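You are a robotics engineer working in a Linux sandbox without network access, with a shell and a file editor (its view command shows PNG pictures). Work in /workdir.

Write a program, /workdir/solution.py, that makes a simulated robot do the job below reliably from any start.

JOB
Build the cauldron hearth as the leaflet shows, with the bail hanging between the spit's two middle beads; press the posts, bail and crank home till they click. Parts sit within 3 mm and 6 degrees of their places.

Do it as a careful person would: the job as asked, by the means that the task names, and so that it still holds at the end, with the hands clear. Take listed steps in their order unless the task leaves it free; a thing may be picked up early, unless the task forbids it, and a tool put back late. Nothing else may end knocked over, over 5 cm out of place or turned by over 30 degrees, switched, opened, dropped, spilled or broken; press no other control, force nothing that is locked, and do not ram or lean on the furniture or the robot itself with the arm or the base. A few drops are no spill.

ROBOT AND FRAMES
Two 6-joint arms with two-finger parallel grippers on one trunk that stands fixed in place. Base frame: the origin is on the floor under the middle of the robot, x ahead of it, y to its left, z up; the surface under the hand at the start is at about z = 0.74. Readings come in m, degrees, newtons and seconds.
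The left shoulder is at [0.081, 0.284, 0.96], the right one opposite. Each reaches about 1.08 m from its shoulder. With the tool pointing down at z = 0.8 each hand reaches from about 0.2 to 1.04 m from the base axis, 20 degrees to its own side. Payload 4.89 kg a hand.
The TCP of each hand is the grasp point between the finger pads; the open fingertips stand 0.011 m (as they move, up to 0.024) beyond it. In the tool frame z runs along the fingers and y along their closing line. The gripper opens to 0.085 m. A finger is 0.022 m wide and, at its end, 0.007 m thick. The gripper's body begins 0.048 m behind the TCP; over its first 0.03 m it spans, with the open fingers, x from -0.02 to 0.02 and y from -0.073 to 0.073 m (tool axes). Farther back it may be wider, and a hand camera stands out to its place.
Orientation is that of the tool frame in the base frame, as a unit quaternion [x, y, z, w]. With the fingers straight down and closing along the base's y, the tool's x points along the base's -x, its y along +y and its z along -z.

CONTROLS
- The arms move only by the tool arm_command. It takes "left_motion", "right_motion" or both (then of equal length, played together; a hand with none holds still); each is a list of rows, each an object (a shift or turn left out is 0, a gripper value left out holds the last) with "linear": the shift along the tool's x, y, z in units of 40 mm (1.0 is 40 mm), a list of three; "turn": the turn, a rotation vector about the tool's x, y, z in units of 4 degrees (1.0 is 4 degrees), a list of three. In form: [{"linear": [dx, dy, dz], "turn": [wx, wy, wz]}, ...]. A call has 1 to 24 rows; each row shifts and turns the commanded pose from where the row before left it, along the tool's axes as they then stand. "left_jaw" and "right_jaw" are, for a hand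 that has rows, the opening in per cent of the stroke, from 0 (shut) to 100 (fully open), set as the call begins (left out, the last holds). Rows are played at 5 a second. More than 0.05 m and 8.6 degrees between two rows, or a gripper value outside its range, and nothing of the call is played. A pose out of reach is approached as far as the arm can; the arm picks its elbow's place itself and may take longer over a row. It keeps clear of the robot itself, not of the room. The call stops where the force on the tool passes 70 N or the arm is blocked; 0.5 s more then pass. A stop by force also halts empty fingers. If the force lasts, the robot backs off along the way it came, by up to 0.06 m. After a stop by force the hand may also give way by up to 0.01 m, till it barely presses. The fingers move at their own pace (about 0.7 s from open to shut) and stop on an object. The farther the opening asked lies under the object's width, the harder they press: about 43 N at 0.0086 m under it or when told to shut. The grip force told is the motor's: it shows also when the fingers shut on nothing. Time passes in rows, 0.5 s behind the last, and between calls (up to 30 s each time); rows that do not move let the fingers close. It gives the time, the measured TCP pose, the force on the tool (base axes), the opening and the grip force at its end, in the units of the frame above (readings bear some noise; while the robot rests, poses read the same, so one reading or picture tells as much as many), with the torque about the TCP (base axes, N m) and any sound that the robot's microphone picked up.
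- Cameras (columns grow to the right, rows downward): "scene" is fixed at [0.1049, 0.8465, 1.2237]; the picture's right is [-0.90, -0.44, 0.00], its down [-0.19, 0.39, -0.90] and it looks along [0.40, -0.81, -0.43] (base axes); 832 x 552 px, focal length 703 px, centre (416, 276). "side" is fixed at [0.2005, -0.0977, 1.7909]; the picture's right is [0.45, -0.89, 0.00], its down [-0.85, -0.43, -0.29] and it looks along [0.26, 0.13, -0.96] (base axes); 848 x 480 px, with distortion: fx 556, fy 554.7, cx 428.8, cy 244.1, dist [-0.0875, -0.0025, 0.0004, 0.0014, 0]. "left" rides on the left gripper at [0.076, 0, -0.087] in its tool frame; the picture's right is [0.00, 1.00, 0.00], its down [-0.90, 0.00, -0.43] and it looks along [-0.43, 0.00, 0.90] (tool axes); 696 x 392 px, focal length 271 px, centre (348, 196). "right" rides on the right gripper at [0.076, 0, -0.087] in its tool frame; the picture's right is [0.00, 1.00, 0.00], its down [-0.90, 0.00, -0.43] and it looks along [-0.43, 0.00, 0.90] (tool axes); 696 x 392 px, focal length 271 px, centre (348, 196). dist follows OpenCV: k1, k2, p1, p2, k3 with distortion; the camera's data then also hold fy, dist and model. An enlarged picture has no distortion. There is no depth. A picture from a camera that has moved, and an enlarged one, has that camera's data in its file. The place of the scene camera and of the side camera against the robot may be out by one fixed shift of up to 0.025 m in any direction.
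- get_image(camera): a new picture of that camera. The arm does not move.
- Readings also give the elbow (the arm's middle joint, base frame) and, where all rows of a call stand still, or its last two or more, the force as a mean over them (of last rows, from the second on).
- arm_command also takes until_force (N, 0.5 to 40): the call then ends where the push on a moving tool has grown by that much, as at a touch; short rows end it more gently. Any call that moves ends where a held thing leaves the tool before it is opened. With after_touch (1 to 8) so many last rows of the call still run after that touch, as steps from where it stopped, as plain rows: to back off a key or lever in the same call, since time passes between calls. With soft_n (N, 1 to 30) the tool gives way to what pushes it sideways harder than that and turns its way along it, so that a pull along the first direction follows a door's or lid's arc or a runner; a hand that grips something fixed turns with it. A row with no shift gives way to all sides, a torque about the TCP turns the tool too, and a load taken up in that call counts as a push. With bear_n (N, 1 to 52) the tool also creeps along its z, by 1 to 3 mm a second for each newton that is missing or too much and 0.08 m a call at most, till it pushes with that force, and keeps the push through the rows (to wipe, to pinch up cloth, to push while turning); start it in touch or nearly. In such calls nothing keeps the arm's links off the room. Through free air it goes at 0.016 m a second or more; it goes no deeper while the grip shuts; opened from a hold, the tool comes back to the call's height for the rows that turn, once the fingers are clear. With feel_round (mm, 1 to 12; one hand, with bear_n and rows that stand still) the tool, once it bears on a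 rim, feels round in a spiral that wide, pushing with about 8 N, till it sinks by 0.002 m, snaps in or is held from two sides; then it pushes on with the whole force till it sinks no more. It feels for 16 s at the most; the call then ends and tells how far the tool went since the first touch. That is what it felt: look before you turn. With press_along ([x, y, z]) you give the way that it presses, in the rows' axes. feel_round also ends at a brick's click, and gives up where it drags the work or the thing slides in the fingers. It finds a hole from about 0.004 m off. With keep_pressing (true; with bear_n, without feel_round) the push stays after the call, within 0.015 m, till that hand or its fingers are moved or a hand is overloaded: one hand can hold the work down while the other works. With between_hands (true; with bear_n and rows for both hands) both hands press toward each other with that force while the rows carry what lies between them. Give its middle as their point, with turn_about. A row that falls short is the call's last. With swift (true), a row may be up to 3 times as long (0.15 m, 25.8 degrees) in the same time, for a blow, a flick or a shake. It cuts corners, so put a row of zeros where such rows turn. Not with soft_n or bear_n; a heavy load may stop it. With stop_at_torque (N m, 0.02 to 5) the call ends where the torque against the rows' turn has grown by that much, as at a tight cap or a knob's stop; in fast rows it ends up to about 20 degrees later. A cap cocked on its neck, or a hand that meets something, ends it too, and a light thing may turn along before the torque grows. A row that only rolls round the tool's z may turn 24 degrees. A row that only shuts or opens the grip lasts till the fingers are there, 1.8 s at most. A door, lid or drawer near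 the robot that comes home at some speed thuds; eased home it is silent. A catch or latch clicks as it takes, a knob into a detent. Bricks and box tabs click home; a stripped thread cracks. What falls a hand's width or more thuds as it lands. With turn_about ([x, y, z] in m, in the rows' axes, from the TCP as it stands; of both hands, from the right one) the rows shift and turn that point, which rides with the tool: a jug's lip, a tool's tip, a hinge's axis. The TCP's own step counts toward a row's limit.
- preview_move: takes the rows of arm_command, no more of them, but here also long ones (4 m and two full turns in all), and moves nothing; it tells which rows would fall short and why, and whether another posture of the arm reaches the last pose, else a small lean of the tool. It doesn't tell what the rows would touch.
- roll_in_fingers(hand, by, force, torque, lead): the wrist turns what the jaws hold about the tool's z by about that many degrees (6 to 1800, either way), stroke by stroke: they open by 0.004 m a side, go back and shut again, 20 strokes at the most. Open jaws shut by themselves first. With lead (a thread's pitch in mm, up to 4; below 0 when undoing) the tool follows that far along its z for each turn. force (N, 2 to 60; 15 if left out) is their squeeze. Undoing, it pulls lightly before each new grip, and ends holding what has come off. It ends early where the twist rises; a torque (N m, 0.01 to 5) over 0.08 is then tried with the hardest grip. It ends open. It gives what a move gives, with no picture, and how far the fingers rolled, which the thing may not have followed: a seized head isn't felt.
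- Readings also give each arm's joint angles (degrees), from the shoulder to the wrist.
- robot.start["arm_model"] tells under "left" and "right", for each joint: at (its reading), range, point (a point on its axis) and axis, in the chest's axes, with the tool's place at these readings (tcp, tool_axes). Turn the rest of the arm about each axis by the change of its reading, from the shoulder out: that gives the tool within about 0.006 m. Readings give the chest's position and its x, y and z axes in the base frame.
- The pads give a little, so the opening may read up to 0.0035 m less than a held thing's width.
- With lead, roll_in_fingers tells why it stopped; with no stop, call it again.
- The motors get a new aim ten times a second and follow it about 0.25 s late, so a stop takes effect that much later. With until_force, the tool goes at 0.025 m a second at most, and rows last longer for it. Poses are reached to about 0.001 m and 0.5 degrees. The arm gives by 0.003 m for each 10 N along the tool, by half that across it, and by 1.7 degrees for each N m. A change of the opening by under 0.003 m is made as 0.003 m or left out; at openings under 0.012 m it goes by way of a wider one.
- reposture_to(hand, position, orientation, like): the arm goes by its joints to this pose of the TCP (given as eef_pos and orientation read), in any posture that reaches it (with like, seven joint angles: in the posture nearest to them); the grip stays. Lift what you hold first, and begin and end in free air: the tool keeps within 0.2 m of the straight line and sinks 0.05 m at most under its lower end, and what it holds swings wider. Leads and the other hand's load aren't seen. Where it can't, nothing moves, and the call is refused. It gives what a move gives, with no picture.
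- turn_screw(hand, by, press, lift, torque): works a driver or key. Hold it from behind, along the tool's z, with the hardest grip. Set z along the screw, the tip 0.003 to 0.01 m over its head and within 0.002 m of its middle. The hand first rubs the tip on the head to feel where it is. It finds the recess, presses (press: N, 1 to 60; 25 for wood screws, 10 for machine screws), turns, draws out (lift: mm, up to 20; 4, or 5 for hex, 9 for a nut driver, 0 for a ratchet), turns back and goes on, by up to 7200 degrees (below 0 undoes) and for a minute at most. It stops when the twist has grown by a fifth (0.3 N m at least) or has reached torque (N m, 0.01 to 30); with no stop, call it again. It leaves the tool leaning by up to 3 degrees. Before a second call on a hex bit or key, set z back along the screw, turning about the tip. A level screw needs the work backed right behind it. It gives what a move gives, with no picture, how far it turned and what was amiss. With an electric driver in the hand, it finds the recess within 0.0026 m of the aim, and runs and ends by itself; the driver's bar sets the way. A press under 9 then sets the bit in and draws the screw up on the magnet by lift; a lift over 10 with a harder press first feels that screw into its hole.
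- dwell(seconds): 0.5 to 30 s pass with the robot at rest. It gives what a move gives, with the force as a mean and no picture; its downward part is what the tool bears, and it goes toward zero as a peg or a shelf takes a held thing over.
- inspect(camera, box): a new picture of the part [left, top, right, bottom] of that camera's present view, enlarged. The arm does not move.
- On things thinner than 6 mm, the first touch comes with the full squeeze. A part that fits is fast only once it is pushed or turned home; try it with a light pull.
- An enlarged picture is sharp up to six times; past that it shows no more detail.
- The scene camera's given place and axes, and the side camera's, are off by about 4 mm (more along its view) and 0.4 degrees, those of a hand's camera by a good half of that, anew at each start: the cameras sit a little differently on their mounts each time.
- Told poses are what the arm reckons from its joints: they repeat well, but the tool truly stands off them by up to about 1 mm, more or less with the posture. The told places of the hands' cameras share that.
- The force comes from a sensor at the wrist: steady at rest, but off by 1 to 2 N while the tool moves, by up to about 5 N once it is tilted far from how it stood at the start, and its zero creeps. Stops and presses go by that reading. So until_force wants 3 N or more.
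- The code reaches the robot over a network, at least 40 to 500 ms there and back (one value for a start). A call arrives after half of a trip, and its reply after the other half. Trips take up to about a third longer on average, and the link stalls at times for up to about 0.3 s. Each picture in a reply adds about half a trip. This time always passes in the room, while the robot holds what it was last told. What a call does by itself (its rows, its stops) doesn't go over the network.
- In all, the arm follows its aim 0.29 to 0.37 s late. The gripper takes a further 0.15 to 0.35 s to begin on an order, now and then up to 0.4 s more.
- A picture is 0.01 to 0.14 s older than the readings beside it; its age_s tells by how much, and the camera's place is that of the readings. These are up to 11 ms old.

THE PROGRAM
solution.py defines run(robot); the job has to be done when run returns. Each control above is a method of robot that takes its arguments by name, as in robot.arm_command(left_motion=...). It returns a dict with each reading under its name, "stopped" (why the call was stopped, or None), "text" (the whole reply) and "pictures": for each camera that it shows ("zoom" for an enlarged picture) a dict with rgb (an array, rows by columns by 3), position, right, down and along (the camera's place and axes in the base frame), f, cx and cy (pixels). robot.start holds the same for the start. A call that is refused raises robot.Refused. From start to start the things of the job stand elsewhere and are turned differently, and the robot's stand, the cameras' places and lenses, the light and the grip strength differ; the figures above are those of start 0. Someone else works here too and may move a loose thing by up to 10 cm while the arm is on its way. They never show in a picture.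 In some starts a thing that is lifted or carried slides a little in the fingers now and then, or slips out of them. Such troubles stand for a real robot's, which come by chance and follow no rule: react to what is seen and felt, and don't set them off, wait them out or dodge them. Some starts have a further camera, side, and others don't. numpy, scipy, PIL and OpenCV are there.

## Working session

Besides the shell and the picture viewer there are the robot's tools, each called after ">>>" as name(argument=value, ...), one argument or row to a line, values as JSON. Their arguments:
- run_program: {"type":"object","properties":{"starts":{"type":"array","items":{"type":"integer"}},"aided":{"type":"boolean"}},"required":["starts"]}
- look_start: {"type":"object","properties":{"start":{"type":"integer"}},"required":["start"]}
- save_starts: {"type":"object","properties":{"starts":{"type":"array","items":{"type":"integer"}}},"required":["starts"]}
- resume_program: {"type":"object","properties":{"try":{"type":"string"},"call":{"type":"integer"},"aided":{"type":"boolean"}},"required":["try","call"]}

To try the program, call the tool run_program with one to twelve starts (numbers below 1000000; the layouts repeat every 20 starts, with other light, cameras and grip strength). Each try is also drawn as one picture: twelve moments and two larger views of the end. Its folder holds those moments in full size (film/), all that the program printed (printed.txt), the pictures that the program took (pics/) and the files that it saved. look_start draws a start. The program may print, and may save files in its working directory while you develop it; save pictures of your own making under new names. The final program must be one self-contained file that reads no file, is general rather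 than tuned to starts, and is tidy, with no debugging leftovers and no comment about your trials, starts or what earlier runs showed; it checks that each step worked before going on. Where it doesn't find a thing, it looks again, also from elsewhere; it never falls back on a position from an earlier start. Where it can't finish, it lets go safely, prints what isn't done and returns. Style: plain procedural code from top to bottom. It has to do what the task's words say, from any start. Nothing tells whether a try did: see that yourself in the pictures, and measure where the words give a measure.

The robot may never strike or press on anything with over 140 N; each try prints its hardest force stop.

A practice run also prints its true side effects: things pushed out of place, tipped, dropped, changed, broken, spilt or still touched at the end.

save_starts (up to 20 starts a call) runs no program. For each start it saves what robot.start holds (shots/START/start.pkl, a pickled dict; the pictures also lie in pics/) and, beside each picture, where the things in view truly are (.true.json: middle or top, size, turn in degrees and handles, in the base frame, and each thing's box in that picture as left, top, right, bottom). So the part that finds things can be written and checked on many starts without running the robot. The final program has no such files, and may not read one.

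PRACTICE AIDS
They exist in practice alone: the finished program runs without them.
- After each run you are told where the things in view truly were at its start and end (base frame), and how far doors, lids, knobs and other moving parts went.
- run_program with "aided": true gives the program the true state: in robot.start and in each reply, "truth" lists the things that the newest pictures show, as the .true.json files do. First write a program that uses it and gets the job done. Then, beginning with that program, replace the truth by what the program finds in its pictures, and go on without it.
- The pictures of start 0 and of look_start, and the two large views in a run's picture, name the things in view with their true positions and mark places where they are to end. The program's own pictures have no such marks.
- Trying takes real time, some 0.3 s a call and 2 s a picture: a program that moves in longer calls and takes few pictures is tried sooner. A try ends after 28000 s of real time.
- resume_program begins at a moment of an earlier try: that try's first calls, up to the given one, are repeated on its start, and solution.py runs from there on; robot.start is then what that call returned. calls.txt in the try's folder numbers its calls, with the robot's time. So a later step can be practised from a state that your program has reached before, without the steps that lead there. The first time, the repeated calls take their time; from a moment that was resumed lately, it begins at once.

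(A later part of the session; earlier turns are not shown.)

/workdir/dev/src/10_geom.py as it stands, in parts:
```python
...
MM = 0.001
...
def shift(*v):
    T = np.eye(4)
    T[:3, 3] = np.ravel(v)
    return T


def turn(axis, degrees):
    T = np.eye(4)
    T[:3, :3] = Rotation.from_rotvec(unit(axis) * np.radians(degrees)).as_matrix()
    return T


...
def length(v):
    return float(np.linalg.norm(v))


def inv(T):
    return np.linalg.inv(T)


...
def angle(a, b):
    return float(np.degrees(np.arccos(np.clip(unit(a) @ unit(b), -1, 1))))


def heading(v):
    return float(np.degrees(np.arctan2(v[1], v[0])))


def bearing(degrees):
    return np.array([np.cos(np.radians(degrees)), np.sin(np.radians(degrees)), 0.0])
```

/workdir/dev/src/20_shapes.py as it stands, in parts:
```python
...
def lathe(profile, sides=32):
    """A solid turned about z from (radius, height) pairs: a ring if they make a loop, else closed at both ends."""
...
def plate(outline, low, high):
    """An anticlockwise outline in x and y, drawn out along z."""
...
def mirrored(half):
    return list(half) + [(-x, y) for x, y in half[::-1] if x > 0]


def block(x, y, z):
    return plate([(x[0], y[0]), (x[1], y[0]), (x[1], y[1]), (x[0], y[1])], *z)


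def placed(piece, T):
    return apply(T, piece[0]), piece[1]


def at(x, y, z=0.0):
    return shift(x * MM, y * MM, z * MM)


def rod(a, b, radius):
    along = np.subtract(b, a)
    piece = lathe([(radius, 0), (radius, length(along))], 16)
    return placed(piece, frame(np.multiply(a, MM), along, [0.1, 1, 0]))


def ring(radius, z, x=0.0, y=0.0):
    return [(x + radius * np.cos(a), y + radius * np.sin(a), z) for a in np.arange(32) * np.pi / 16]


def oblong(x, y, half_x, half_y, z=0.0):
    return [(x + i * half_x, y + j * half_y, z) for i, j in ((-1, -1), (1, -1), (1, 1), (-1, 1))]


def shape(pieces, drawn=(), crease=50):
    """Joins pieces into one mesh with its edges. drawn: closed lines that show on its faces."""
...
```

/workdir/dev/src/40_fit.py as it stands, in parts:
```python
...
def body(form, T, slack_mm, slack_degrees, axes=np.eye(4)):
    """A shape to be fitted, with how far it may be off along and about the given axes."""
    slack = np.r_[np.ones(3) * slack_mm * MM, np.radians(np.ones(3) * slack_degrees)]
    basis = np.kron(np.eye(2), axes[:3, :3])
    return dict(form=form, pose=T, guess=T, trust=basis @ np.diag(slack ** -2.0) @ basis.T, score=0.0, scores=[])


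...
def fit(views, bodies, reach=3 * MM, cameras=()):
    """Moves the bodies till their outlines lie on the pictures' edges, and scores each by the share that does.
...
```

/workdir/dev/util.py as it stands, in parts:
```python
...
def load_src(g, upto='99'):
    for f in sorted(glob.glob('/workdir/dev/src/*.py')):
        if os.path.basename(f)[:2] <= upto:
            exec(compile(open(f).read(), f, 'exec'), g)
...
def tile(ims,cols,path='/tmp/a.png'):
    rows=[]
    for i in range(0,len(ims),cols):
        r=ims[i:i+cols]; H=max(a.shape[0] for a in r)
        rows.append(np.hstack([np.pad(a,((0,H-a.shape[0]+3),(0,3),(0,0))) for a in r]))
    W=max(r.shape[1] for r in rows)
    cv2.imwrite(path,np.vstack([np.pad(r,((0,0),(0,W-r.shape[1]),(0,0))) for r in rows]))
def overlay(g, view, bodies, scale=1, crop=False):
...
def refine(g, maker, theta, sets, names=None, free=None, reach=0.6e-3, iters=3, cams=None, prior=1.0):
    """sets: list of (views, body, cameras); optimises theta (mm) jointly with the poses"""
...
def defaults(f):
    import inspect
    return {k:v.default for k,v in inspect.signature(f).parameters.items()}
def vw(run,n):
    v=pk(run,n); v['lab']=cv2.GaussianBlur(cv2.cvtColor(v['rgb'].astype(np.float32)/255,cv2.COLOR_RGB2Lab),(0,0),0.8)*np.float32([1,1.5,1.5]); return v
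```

View /tmp/a.png

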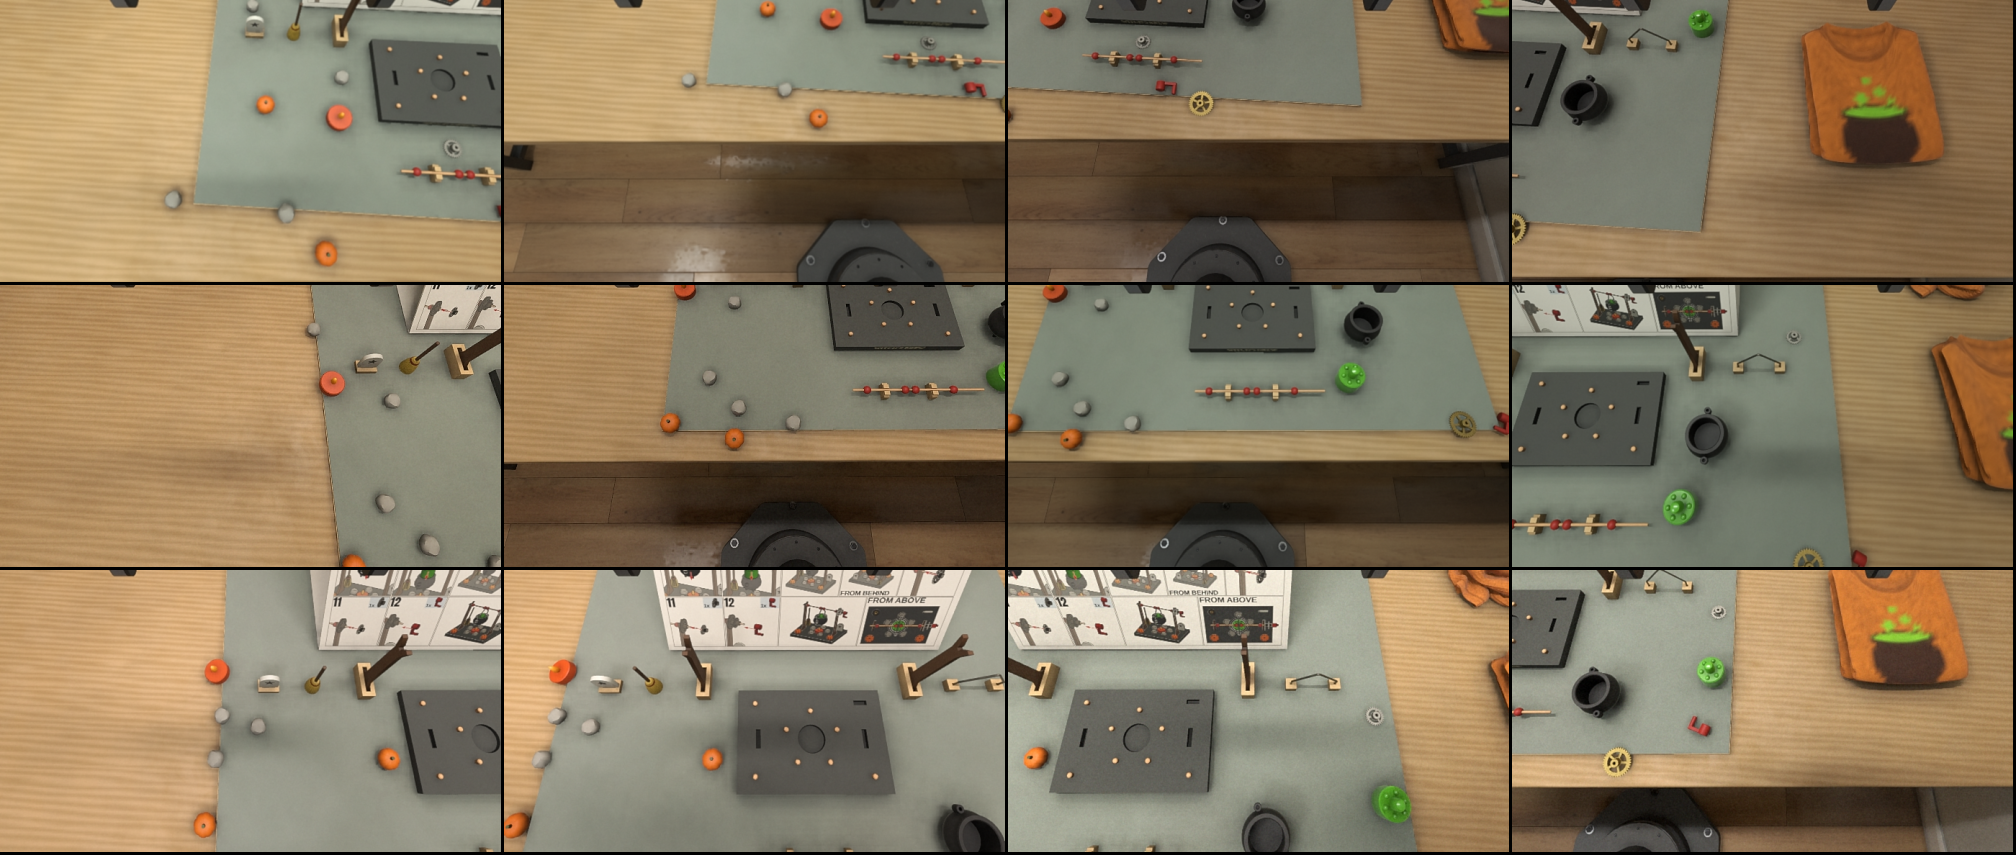

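```bash
cd /workdir/dev; cat >> src/20_shapes.py <<'EOF'


def cloud(pieces, gap=2.5):
    """Points about gap mm apart on the faces and edges of these pieces."""
    form, chance, gap = shape(pieces), np.random.default_rng(0), gap * MM
    corners = form['points'][form['faces']]
    areas = np.linalg.norm(np.cross(corners[:, 1] - corners[:, 0], corners[:, 2] - corners[:, 0]), axis=1) / 2
    picked = chance.choice(len(areas), int(6 * areas.sum() / gap ** 2), p=areas / areas.sum())
    points = [np.linspace(a, b, int(length(b - a) / gap) + 2) for a, b in form['edges'][form['sharp']]]
    points.append((corners[picked] * chance.dirichlet(np.ones(3), len(picked))[..., None]).sum(1))
    points = np.concatenate(points)
    return points[np.unique(np.round(points / gap), axis=0, return_index=True)[1]]
EOF
cat > src/30_parts.py <<'EOF'


# ---------------------------------------------------------------- the kit (sizes in mm)

ON_EDGE = turn(X, 90)
PEGS = dict(stone=[36 * bearing(72 * k)[:2] for k in range(5)], broom=[(46, 76)], pumpkin=[(-46, 76), (-46, -76)])
MAT = np.array([270, 400, 6]) * MM


def kind(pieces, colour=None, core=(0,), drawn=(), crease=50, symmetry=0, rests=((Z, 0),), holder=None, gap=2.5):
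    """A kind of thing. core: the pieces that have its colour. symmetry: how many turns about z look alike, 0 if all.

    rests: for each way that it can lie, which of its directions is up and how many mm it is held off the ground.
    holder: what it stands in, when it lies the first way.
    """
    form = shape(pieces, drawn, crease)
    samples = [cloud([pieces[k]], gap) for k in core]
    samples = [p[np.random.default_rng(1).choice(len(p), 48 // len(core))] for p in samples]
    points = cloud(pieces, gap)
    middle = (points.min(0) + points.max(0)) / 2
    return dict(form=form, colour=colour, core=np.concatenate(samples), cloud=points, middle=middle,
                radius=np.linalg.norm(points - middle, axis=1).max(), symmetry=symmetry, rests=rests,
                holder=holder and kind(holder))


def cut_out(half, thickness):
    return placed(plate(mirrored(half), -thickness / 2, thickness / 2), ON_EDGE)


def gear(inner, outer, colour, lean):
    rim = lathe([(inner + 1, 0), (outer, 0), (outer, 2.4), (inner, 2.4), (inner, 0), (inner + 1, 0)])
    hub = lathe([(3, 0), (5.4, 0), (5.4, 9.6), (5, 10), (2.4, 10), (1.9, 9.5), (1.9, 0.5), (2.4, 0), (3, 0)], 24)
    teeth = [(outer + 2) * bearing(a) for a in range(0, 360, 8)]
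    entry = kind([rim, hub], colour, (0, 0, 1), crease=35, rests=((Z, 0), (-Z, 0), (turn(Y, lean)[:3, :3] @ -Z, 0)))
    entry['cloud'] = np.r_[entry['cloud'], np.multiply(teeth, MM), (teeth + 2.4 * Z) * MM]
    return entry


def catalogue():
    peg = lathe([(2.95, 0), (2.95, 6.4), (2.35, 7)], 12)
    bead = [(5.8 * np.cos(a), 5.5 * np.sin(a)) for a in np.radians(np.arange(-67.5, 90, 22.5))]
    dome = [(14 * np.cos(a), 26.2 + 14 * np.sin(a)) for a in np.radians(np.arange(0, 90, 15))]
    lug = lathe([(4.4, 27.6), (4.4, 38.3), (2.2, 38.3), (2.2, 29)], 16)
    flat = ((Z, 0), (Y, 0))
    return {
        'mat': kind([block((-270, 270), (-400, 400), (-6, 0))], 'mat', symmetry=2, gap=40),
        'leaflet': kind([placed(block((-1, 1), (-210, 210), (0, 297)), turn(Y, 29)),
                         placed(plate([(8, 0), (215, 0), (125, 200)], -150, 150), ON_EDGE)], 'white', symmetry=1, gap=10),
        'base': kind([block((-66, 66), (-100, 100), (-16, 0))] + [placed(peg, at(*p)) for p in sum(PEGS.values(), [])],
                     'slate', symmetry=1, gap=3.5,
                     drawn=[ring(18.4, 0), oblong(0, 72, 12.15, 3.15), oblong(0, -72, 12.15, 3.15),
                            oblong(48, -72, 3.15, 9.15)]),
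        'light': kind([lathe([(16.8, 0), (18, 1.2), (18, 13.8), (16.8, 15)]),
                       lathe([(2.4, 15), (4, 19), (3.6, 24), (0.2, 33)], 12)], 'ember', crease=35,
                      rests=((Z, 0), (X, 0), (X - Z, 0))),
        'stone': kind([lathe([(9.7, 0), (10.7, 4.3), (10.6, 10), (8.7, 13.3), (5, 15)], 24)], 'grey', crease=60,
                      rests=((Z, 0), (X, 0), (-Z, 0))),
        'pumpkin': kind([lathe([(10, 0), (12.5, 3.7), (13.8, 9.4), (12.5, 15.4), (8.5, 19.3), (3, 20)], 24),
                         lathe([(2.2, 19), (2.2, 25)], 10)], 'orange', crease=60,
                        rests=((Z, 0), (X, 0), (0.7 * X - Z, 0))),
        'broom': kind([lathe([(10.7, 0), (9.8, 13.8), (6.8, 27.2), (4.5, 33.4)], 24),
                       lathe([(2.33, 33.4), (2.33, 92)], 12)], 'straw', crease=60, rests=((Z, 0), (X + 0.09 * Z, 0))),
        'headstone': kind([cut_out([(9, -9.5), (9, 0), (14, 0)] + dome + [(0, 40.2)], 6)], 'white', symmetry=2,
                          rests=flat, holder=[block((-15.3, 15.3), (-9.3, 9.3), (-9.5, 0))]),
        'post': kind([cut_out([(11, -9.5), (12, -8.5), (12, 0), (18, 0), (18, 5), (8, 22), (7, 120), (12, 144), (7.5, 144),
                               (1.85, 134), (1.85, 131.3), (0.8, 130)], 6)], 'brown', symmetry=2, rests=flat,
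                     holder=[block((-24.3, 24.3), (-9.3, 9.3), (-9.5, 14.5))]),
        'cauldron': kind([lathe([(12, 5), (20.5, 8.7), (27.4, 18.2), (28.95, 26.2), (27, 34.8), (23.4, 42.5), (25.4, 44.5),
                                 (25.4, 46.3), (25, 47), (20.3, 47), (20.3, 10)])]
                         + [placed(lug, at(x, 0)) for x in (-32, 32)]
                         + [placed(lathe([(2, 0), (3, 8)], 10), turn(Z, a) @ at(15.7, 0)) for a in (45, 135, 225, 315)],
                         'slate', (0, 0, 1, 2), crease=40, symmetry=2),
        'plug': kind([lathe([(18, 0), (19.45, 1.5), (19.45, 29.6), (18, 31.1), (7.05, 31.2), (7.05, 42), (5, 48.2)])],
                     'green', crease=35, rests=((Z, 0), (X, 0))),
        'bail': kind([rod((x, 0, 25.5), (0, 0, 62.3), 1.4) for x in (-32, 32)]
                     + [rod((x, 0, 0), (x, 0, 25.5), 1.4) for x in (-32, 32)], 'wire', (0, 1), symmetry=2, rests=flat,
                     holder=[block((x - 7, x + 7), (-7, 7), (0, 14)) for x in (-32, 32)], gap=1.5),
        'spit': kind([placed(lathe(bead, 20), at(0, 0, z)) for z in (-63.3, -7.4, 7.4, 63.3)]
                     + [lathe([(1.65, -84), (1.65, 108)], 16)], 'red', (0, 1, 2, 3), rests=((X, 9.7), (X, 0)),
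                     holder=[block((-15.5, 4), (-10, 10), (z - 4, z + 4)) for z in (-35, 35)]),
        'big gear': gear(13.1, 16.5, 'brass', 30),
        'little gear': gear(8.7, 10.5, 'grey', 47),
        'crank': kind([lathe([(7, 0), (7, 13), (6, 14)]), block((5, 22.7), (-3.25, 3.25), (0.5, 5)),
                       placed(lathe([(3.2, 0.3), (3.2, 18.3), (2.5, 19)], 20), at(20.8, 0))], 'red', (0, 0, 1, 2),
                      crease=35, symmetry=1, gap=1.5,
                      rests=((Y + 0.18 * X, 0), (-Y + 0.18 * X, 0), (Z, 0), (0.3 * X - Z, 0))),
    }


KINDS = catalogue()
EOF
cat > t.py <<'EOF'
from util import *
import time; t=time.time(); load_src(globals()); print(time.time()-t, {k:len(v['cloud']) for k,v in KINDS.items()})
G=globals()
def truth(s):
    tr=[]
    for c in ('scene','side','left','right'):
        for t in json.load(open(f'/workdir/shots/{s}/pics/000_{c}.true.json'))['things']:
            if not any(t['centre']==u['centre'] for u in tr): tr.append(t)
    return tr
NAMES=[f'{h}{k}' for h in ('left','right') for k in range(6)]
def mat(a=270,b=400): return shape([block((-a,a),(-b,b),(-6,0))])
def leaf(w=210,h=297): return shape([block((-0.5,0.5),(-w,w),(0,h))])
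ims=[]
for s in (0,2,4,9):
    b=[t for t in truth(s) if t['name']=='hearth base'][0]; B=shift(*b['centre'][:2],0.762)@turn(Z,b['yaw']+90)
    V=[vw(f'010_start{s}',n) for n in NAMES]
    m=body(mat(),B@at(75,-55,-16),[30,30,0.5],[0.05,0.05,3]); fit(V,[m],30e-3)
    refine(G,mat,defaults(mat),[(V,m,[])],reach=6e-3,prior=20); print('mat',inv(B)@m['pose'][:,3],heading((inv(B)@m['pose'])[:3,0]))
    l=body(leaf(),B@at(133,0,-14)@turn(Y,29),[20,20,1],[0.1,3,3]); fit(V,[l],12e-3); print('leaf',inv(B)@l['pose'][:,3],angle(l['pose'][:3,2],Z),heading((inv(B)@l['pose'])[:3,0]),l['score'])
    if s in (0,9):
        sc=vw(f'010_start{s}','scene'); lb=body(KINDS['leaflet']['form'],l['pose']@turn(Y,-29),1,1)
        ims+=[overlay(G,sc,[lb,m])[::-1,::-1],overlay(G,V[0],[lb,m])]
tile(ims,2)
EOF
python3 t.py
```

```text
0.42397427558898926 {'mat': 315, 'leaflet': 4261, 'base': 5467, 'light': 663, 'stone': 261, 'pumpkin': 422, 'broom': 577, 'headstone': 534, 'post': 1198, 'cauldron': 3021, 'plug': 1187, 'bail': 705, 'spit': 637, 'big gear': 381, 'little gear': 281, 'crank': 819}
{'a': '270.59±0.13', 'b': '399.99±0.34'}
  score [0.63 0.89 0.32 0.31 0.94 0.49 0.12 0.   0.18 0.17 0.   0.08] [ 0.5521 -0.0021  0.7466]
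mat [ 0.0667 -0.0424 -0.0154  1.    ] -0.30190848018510175
leaf [ 0.1308 -0.0015 -0.0078  1.    ] 29.976379519147674 -0.4707564493165343 0.9583926200866699
{'a': '269.77±16.64', 'b': '400.98±0.24'}
  score [0.98 0.94 0.54 0.55 0.91 0.98 0.01 0.19 0.29 0.48 0.27 0.02] [0.6856 0.0204 0.7486]
mat [ 0.08   -0.0435 -0.0134  1.    ] -0.04176332721209443
leaf [ 0.1323 -0.0018 -0.0092  1.    ] 29.676768618173266 0.22640704939779158 0.7379794716835022
{'a': '270.76±0.13', 'b': '401.56±0.47'}
  score [0.67 0.76 0.64 0.43 0.05 0.18 0.14 0.   0.58 0.71 0.67 0.39] [ 0.6135 -0.1515  0.7434]
mat [ 0.0835 -0.0445 -0.0186  1.    ] -0.05277675032104998
leaf [ 0.1388 -0.0031 -0.0111  1.    ] 28.759580134717112 -0.21393274420735725 0.6401358842849731
{'a': '270.06±0.13', 'b': '400.03±0.17'}
  score [0.55 0.74 0.81 0.52 0.84 0.39 0.16 0.03 0.41 0.4  0.02 0.1 ] [0.5615 0.0021 0.7462]
mat [ 0.0815 -0.0409 -0.0158  1.    ] 0.18025489277575124
leaf [ 0.1322 -0.0001 -0.0091  1.    ] 30.205325807901527 -0.023722793003025062 0.7860445976257324
```

View /tmp/a.png

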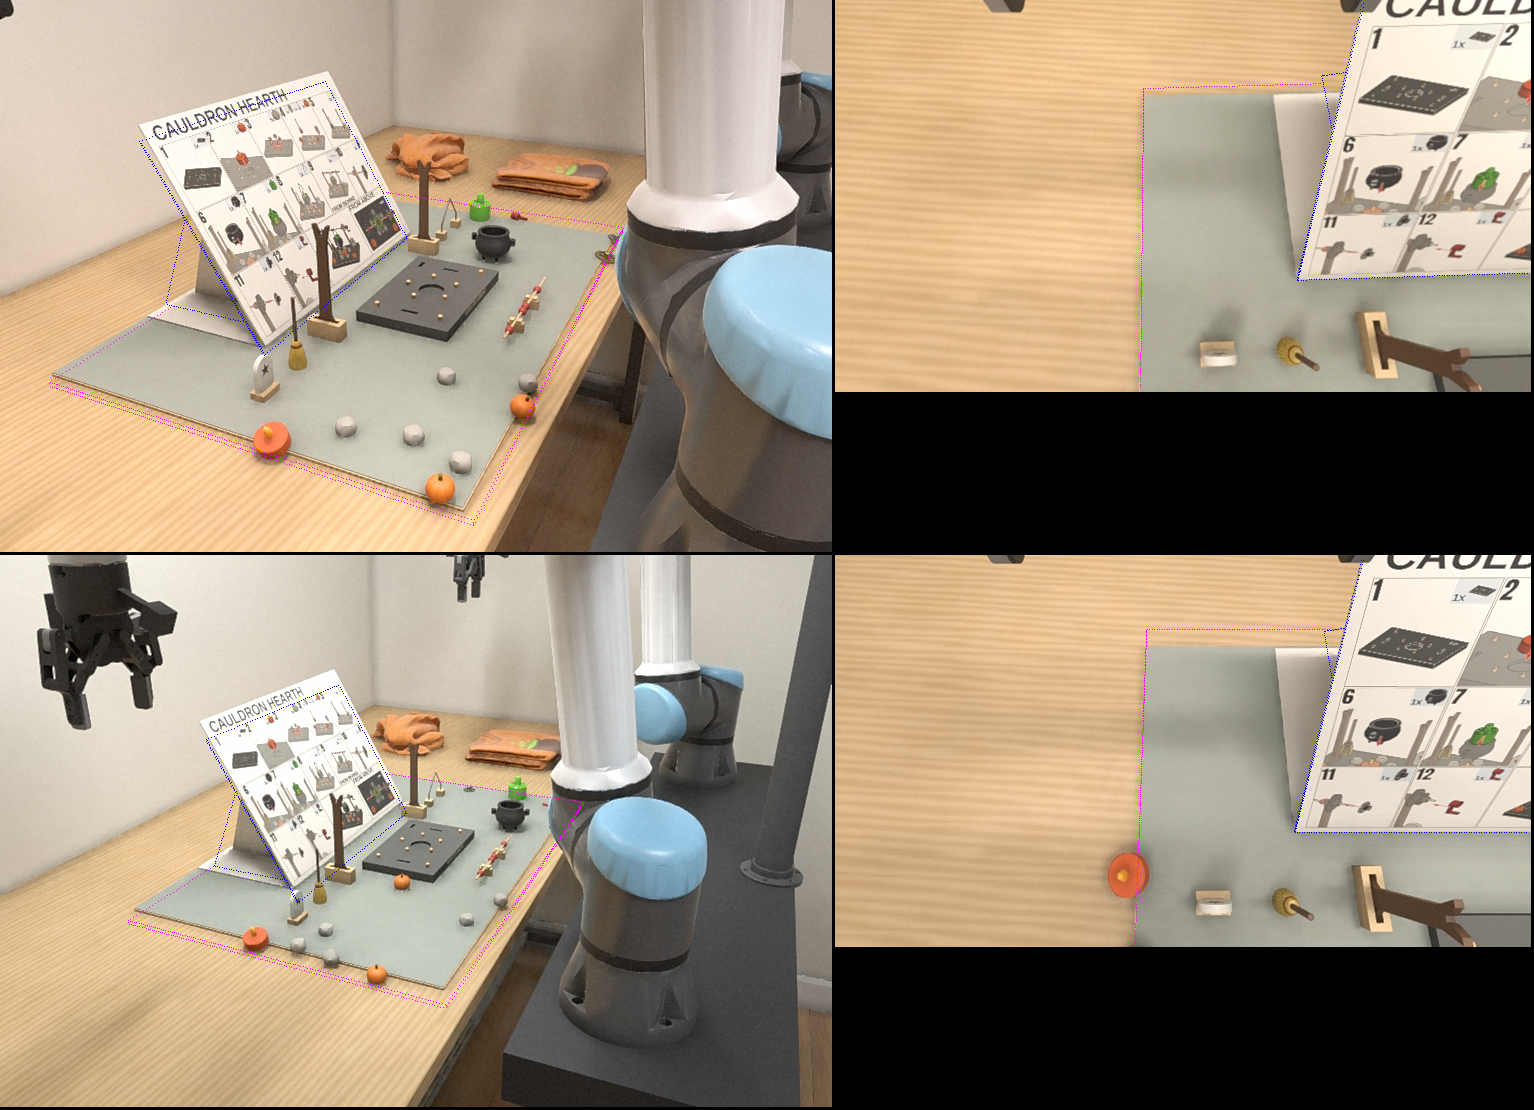

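```bash
cd /workdir/dev; ls -la . src; cat src/10_geom.py src/20_shapes.py
```

```text
.:
total 56
drwxr-xr-x 3 agent agent 4096 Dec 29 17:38 .
drwxr-xr-x 7 agent agent 4096 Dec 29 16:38 ..
-rw-r--r-- 1 agent agent  495 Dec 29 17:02 devlog.py
-rw-r--r-- 1 agent agent 1262 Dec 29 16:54 e1.py
-rw-r--r-- 1 agent agent 3742 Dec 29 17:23 e2.py
-rw-r--r-- 1 agent agent 1066 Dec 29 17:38 e3.py
-rw-r--r-- 1 agent agent 1071 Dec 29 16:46 kin.py
-rw-r--r-- 1 agent agent 3569 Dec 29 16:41 lib0.py
-rw-r--r-- 1 agent agent  523 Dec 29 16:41 mont.py
drwxr-xr-x 2 agent agent 4096 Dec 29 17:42 src
-rw-r--r-- 1 agent agent 1382 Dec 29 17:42 t.py
-rw-r--r-- 1 agent agent  686 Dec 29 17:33 t0.py
-rw-r--r-- 1 agent agent 5696 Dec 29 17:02 util.py

src:
total 48
drwxr-xr-x 2 agent agent 4096 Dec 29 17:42 .
drwxr-xr-x 3 agent agent 4096 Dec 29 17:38 ..
-rw-r--r-- 1 agent agent 1611 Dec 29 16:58 10_geom.py
-rw-r--r-- 1 agent agent 4803 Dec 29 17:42 20_shapes.py
-rw-r--r-- 1 agent agent 6007 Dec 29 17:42 30_parts.py
-rw-r--r-- 1 agent agent 9379 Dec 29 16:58 40_fit.py
-rw-r--r-- 1 agent agent 5818 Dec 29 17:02 50_arm.py
import cv2
import numpy as np
from scipy.spatial.transform import Rotation

MM = 0.001
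X, Y, Z = np.eye(3)


# ---------------------------------------------------------------- poses (4 x 4 matrices)

def shift(*v):
    T = np.eye(4)
    T[:3, 3] = np.ravel(v)
    return T


def turn(axis, degrees):
    T = np.eye(4)
    T[:3, :3] = Rotation.from_rotvec(unit(axis) * np.radians(degrees)).as_matrix()
    return T


def unit(v):
    v = np.asarray(v, float)
    return v / np.maximum(np.linalg.norm(v, axis=-1, keepdims=True), 1e-12)


def length(v):
    return float(np.linalg.norm(v))


def inv(T):
    return np.linalg.inv(T)


def apply(T, points):
    return np.asarray(points, float) @ T[:3, :3].T + T[:3, 3]


def frame(origin, z, x):
    """The pose at origin with this z axis and its x axis as near to x as can be."""
    z = unit(z)
    y = unit(np.cross(z, x))
    T = shift(origin)
    T[:3, :3] = np.column_stack([np.cross(y, z), y, z])
    return T


def nudged(T, twist):
    """T shifted by twist[:3] and turned about its own origin by twist[3:], both in base axes."""
    out = shift(T[:3, 3] + twist[:3])
    out[:3, :3] = Rotation.from_rotvec(twist[3:]).as_matrix() @ T[:3, :3]
    return out


def twist_between(A, B):
    return np.r_[B[:3, 3] - A[:3, 3], Rotation.from_matrix(B[:3, :3] @ A[:3, :3].T).as_rotvec()]


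def angle(a, b):
    return float(np.degrees(np.arccos(np.clip(unit(a) @ unit(b), -1, 1))))


def heading(v):
    return float(np.degrees(np.arctan2(v[1], v[0])))


def bearing(degrees):
    return np.array([np.cos(np.radians(degrees)), np.sin(np.radians(degrees)), 0.0])


# ---------------------------------------------------------------- triangle meshes (sizes in mm)

def solid(points, faces):
    points, faces = np.asarray(points, float) * MM, np.asarray(faces)
    if np.linalg.det(points[faces]).sum() < 0:
        faces = faces[:, ::-1]
    return points, faces


def band(rings, sides):
    """The faces that join so many rings of so many points each."""
    i, j = np.meshgrid(np.arange(rings - 1) * sides, np.arange(sides))
    a, b = (i + j).ravel(), (i + (j + 1) % sides).ravel()
    return np.r_[np.c_[a, b, b + sides], np.c_[a, b + sides, a + sides]]


def lathe(profile, sides=32):
    """A solid turned about z from (radius, height) pairs: a ring if they make a loop, else closed at both ends."""
    if profile[0] != profile[-1]:
        profile = [(0.01, profile[0][1])] + list(profile) + [(0.01, profile[-1][1])]
    a = np.arange(sides) * 2 * np.pi / sides
    points = np.concatenate([np.c_[r * np.cos(a), r * np.sin(a), np.full(sides, z)] for r, z in profile])
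    return solid(points, band(len(profile), sides))


def ball(radius):
    a = np.radians(np.arange(-75, 90, 25))
    return lathe(list(zip(radius * np.cos(a), radius * np.sin(a))), 16)


def plate(outline, low, high):
    """An anticlockwise outline in x and y, drawn out along z."""
    outline, n = np.array(outline, float), len(outline)
    left, cap = list(range(n)), []
    while len(left) > 2:
        ear = left[:3]
        a, b, c = outline[ear]
        others = outline[left[3:]]
        covered = (side_of(a, b, others) > 0) & (side_of(b, c, others) > 0) & (side_of(c, a, others) >= 0)
        if side_of(a, b, c) > 0 and not covered.any():
            cap.append(ear)
            left.pop(1)
        left = left[1:] + left[:1]
    points = np.r_[np.c_[outline, np.full(n, low)], np.c_[outline, np.full(n, high)]]
    return solid(points, np.r_[band(2, n), np.array(cap)[:, ::-1], np.array(cap) + n])


def side_of(a, b, p):
    return (b[..., 0] - a[..., 0]) * (p[..., 1] - a[..., 1]) - (b[..., 1] - a[..., 1]) * (p[..., 0] - a[..., 0])


def mirrored(half):
    return list(half) + [(-x, y) for x, y in half[::-1] if x > 0]


def block(x, y, z):
    return plate([(x[0], y[0]), (x[1], y[0]), (x[1], y[1]), (x[0], y[1])], *z)


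def placed(piece, T):
    return apply(T, piece[0]), piece[1]


def at(x, y, z=0.0):
    return shift(x * MM, y * MM, z * MM)


def rod(a, b, radius):
    along = np.subtract(b, a)
    piece = lathe([(radius, 0), (radius, length(along))], 16)
    return placed(piece, frame(np.multiply(a, MM), along, [0.1, 1, 0]))


def ring(radius, z, x=0.0, y=0.0):
    return [(x + radius * np.cos(a), y + radius * np.sin(a), z) for a in np.arange(32) * np.pi / 16]


def oblong(x, y, half_x, half_y, z=0.0):
    return [(x + i * half_x, y + j * half_y, z) for i, j in ((-1, -1), (1, -1), (1, 1), (-1, 1))]


def shape(pieces, drawn=(), crease=50):
    """Joins pieces into one mesh with its edges. drawn: closed lines that show on its faces."""
    starts = np.cumsum([0] + [len(points) for points, _ in pieces])
    points = np.concatenate([points for points, _ in pieces])
    faces = np.concatenate([faces + start for (_, faces), start in zip(pieces, starts)])
    corners = points[faces]
    normals = unit(np.cross(corners[:, 1] - corners[:, 0], corners[:, 2] - corners[:, 0]))
    sides = np.sort(faces[:, [0, 1, 1, 2, 2, 0]].reshape(-1, 2), axis=1)
    order = np.lexsort(sides.T)
    twin = (sides[order[:-1]] == sides[order[1:]]).all(1)
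    first, second = order[:-1][twin], order[1:][twin]
    bend = (normals[first // 3] * normals[second // 3]).sum(1)
    first, second, bend = first[bend < 0.99999], second[bend < 0.99999], bend[bend < 0.99999]
    lines = [np.stack([loop, np.roll(loop, 1, axis=0)], 1) * MM for loop in map(np.array, drawn)]
    return dict(points=points, faces=faces, normals=normals, edges=points[sides[first]],
                beside=np.c_[first // 3, second // 3], sharp=bend < np.cos(np.radians(crease)),
                lines=np.concatenate(lines + [np.zeros((0, 2, 3))]))



def cloud(pieces, gap=2.5):
    """Points about gap mm apart on the faces and edges of these pieces."""
    form, chance, gap = shape(pieces), np.random.default_rng(0), gap * MM
    corners = form['points'][form['faces']]
    areas = np.linalg.norm(np.cross(corners[:, 1] - corners[:, 0], corners[:, 2] - corners[:, 0]), axis=1) / 2
    picked = chance.choice(len(areas), int(6 * areas.sum() / gap ** 2), p=areas / areas.sum())
    points = [np.linspace(a, b, int(length(b - a) / gap) + 2) for a, b in form['edges'][form['sharp']]]
    points.append((corners[picked] * chance.dirichlet(np.ones(3), len(picked))[..., None]).sum(1))
    points = np.concatenate(points)
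    return points[np.unique(np.round(points / gap), axis=0, return_index=True)[1]]
```

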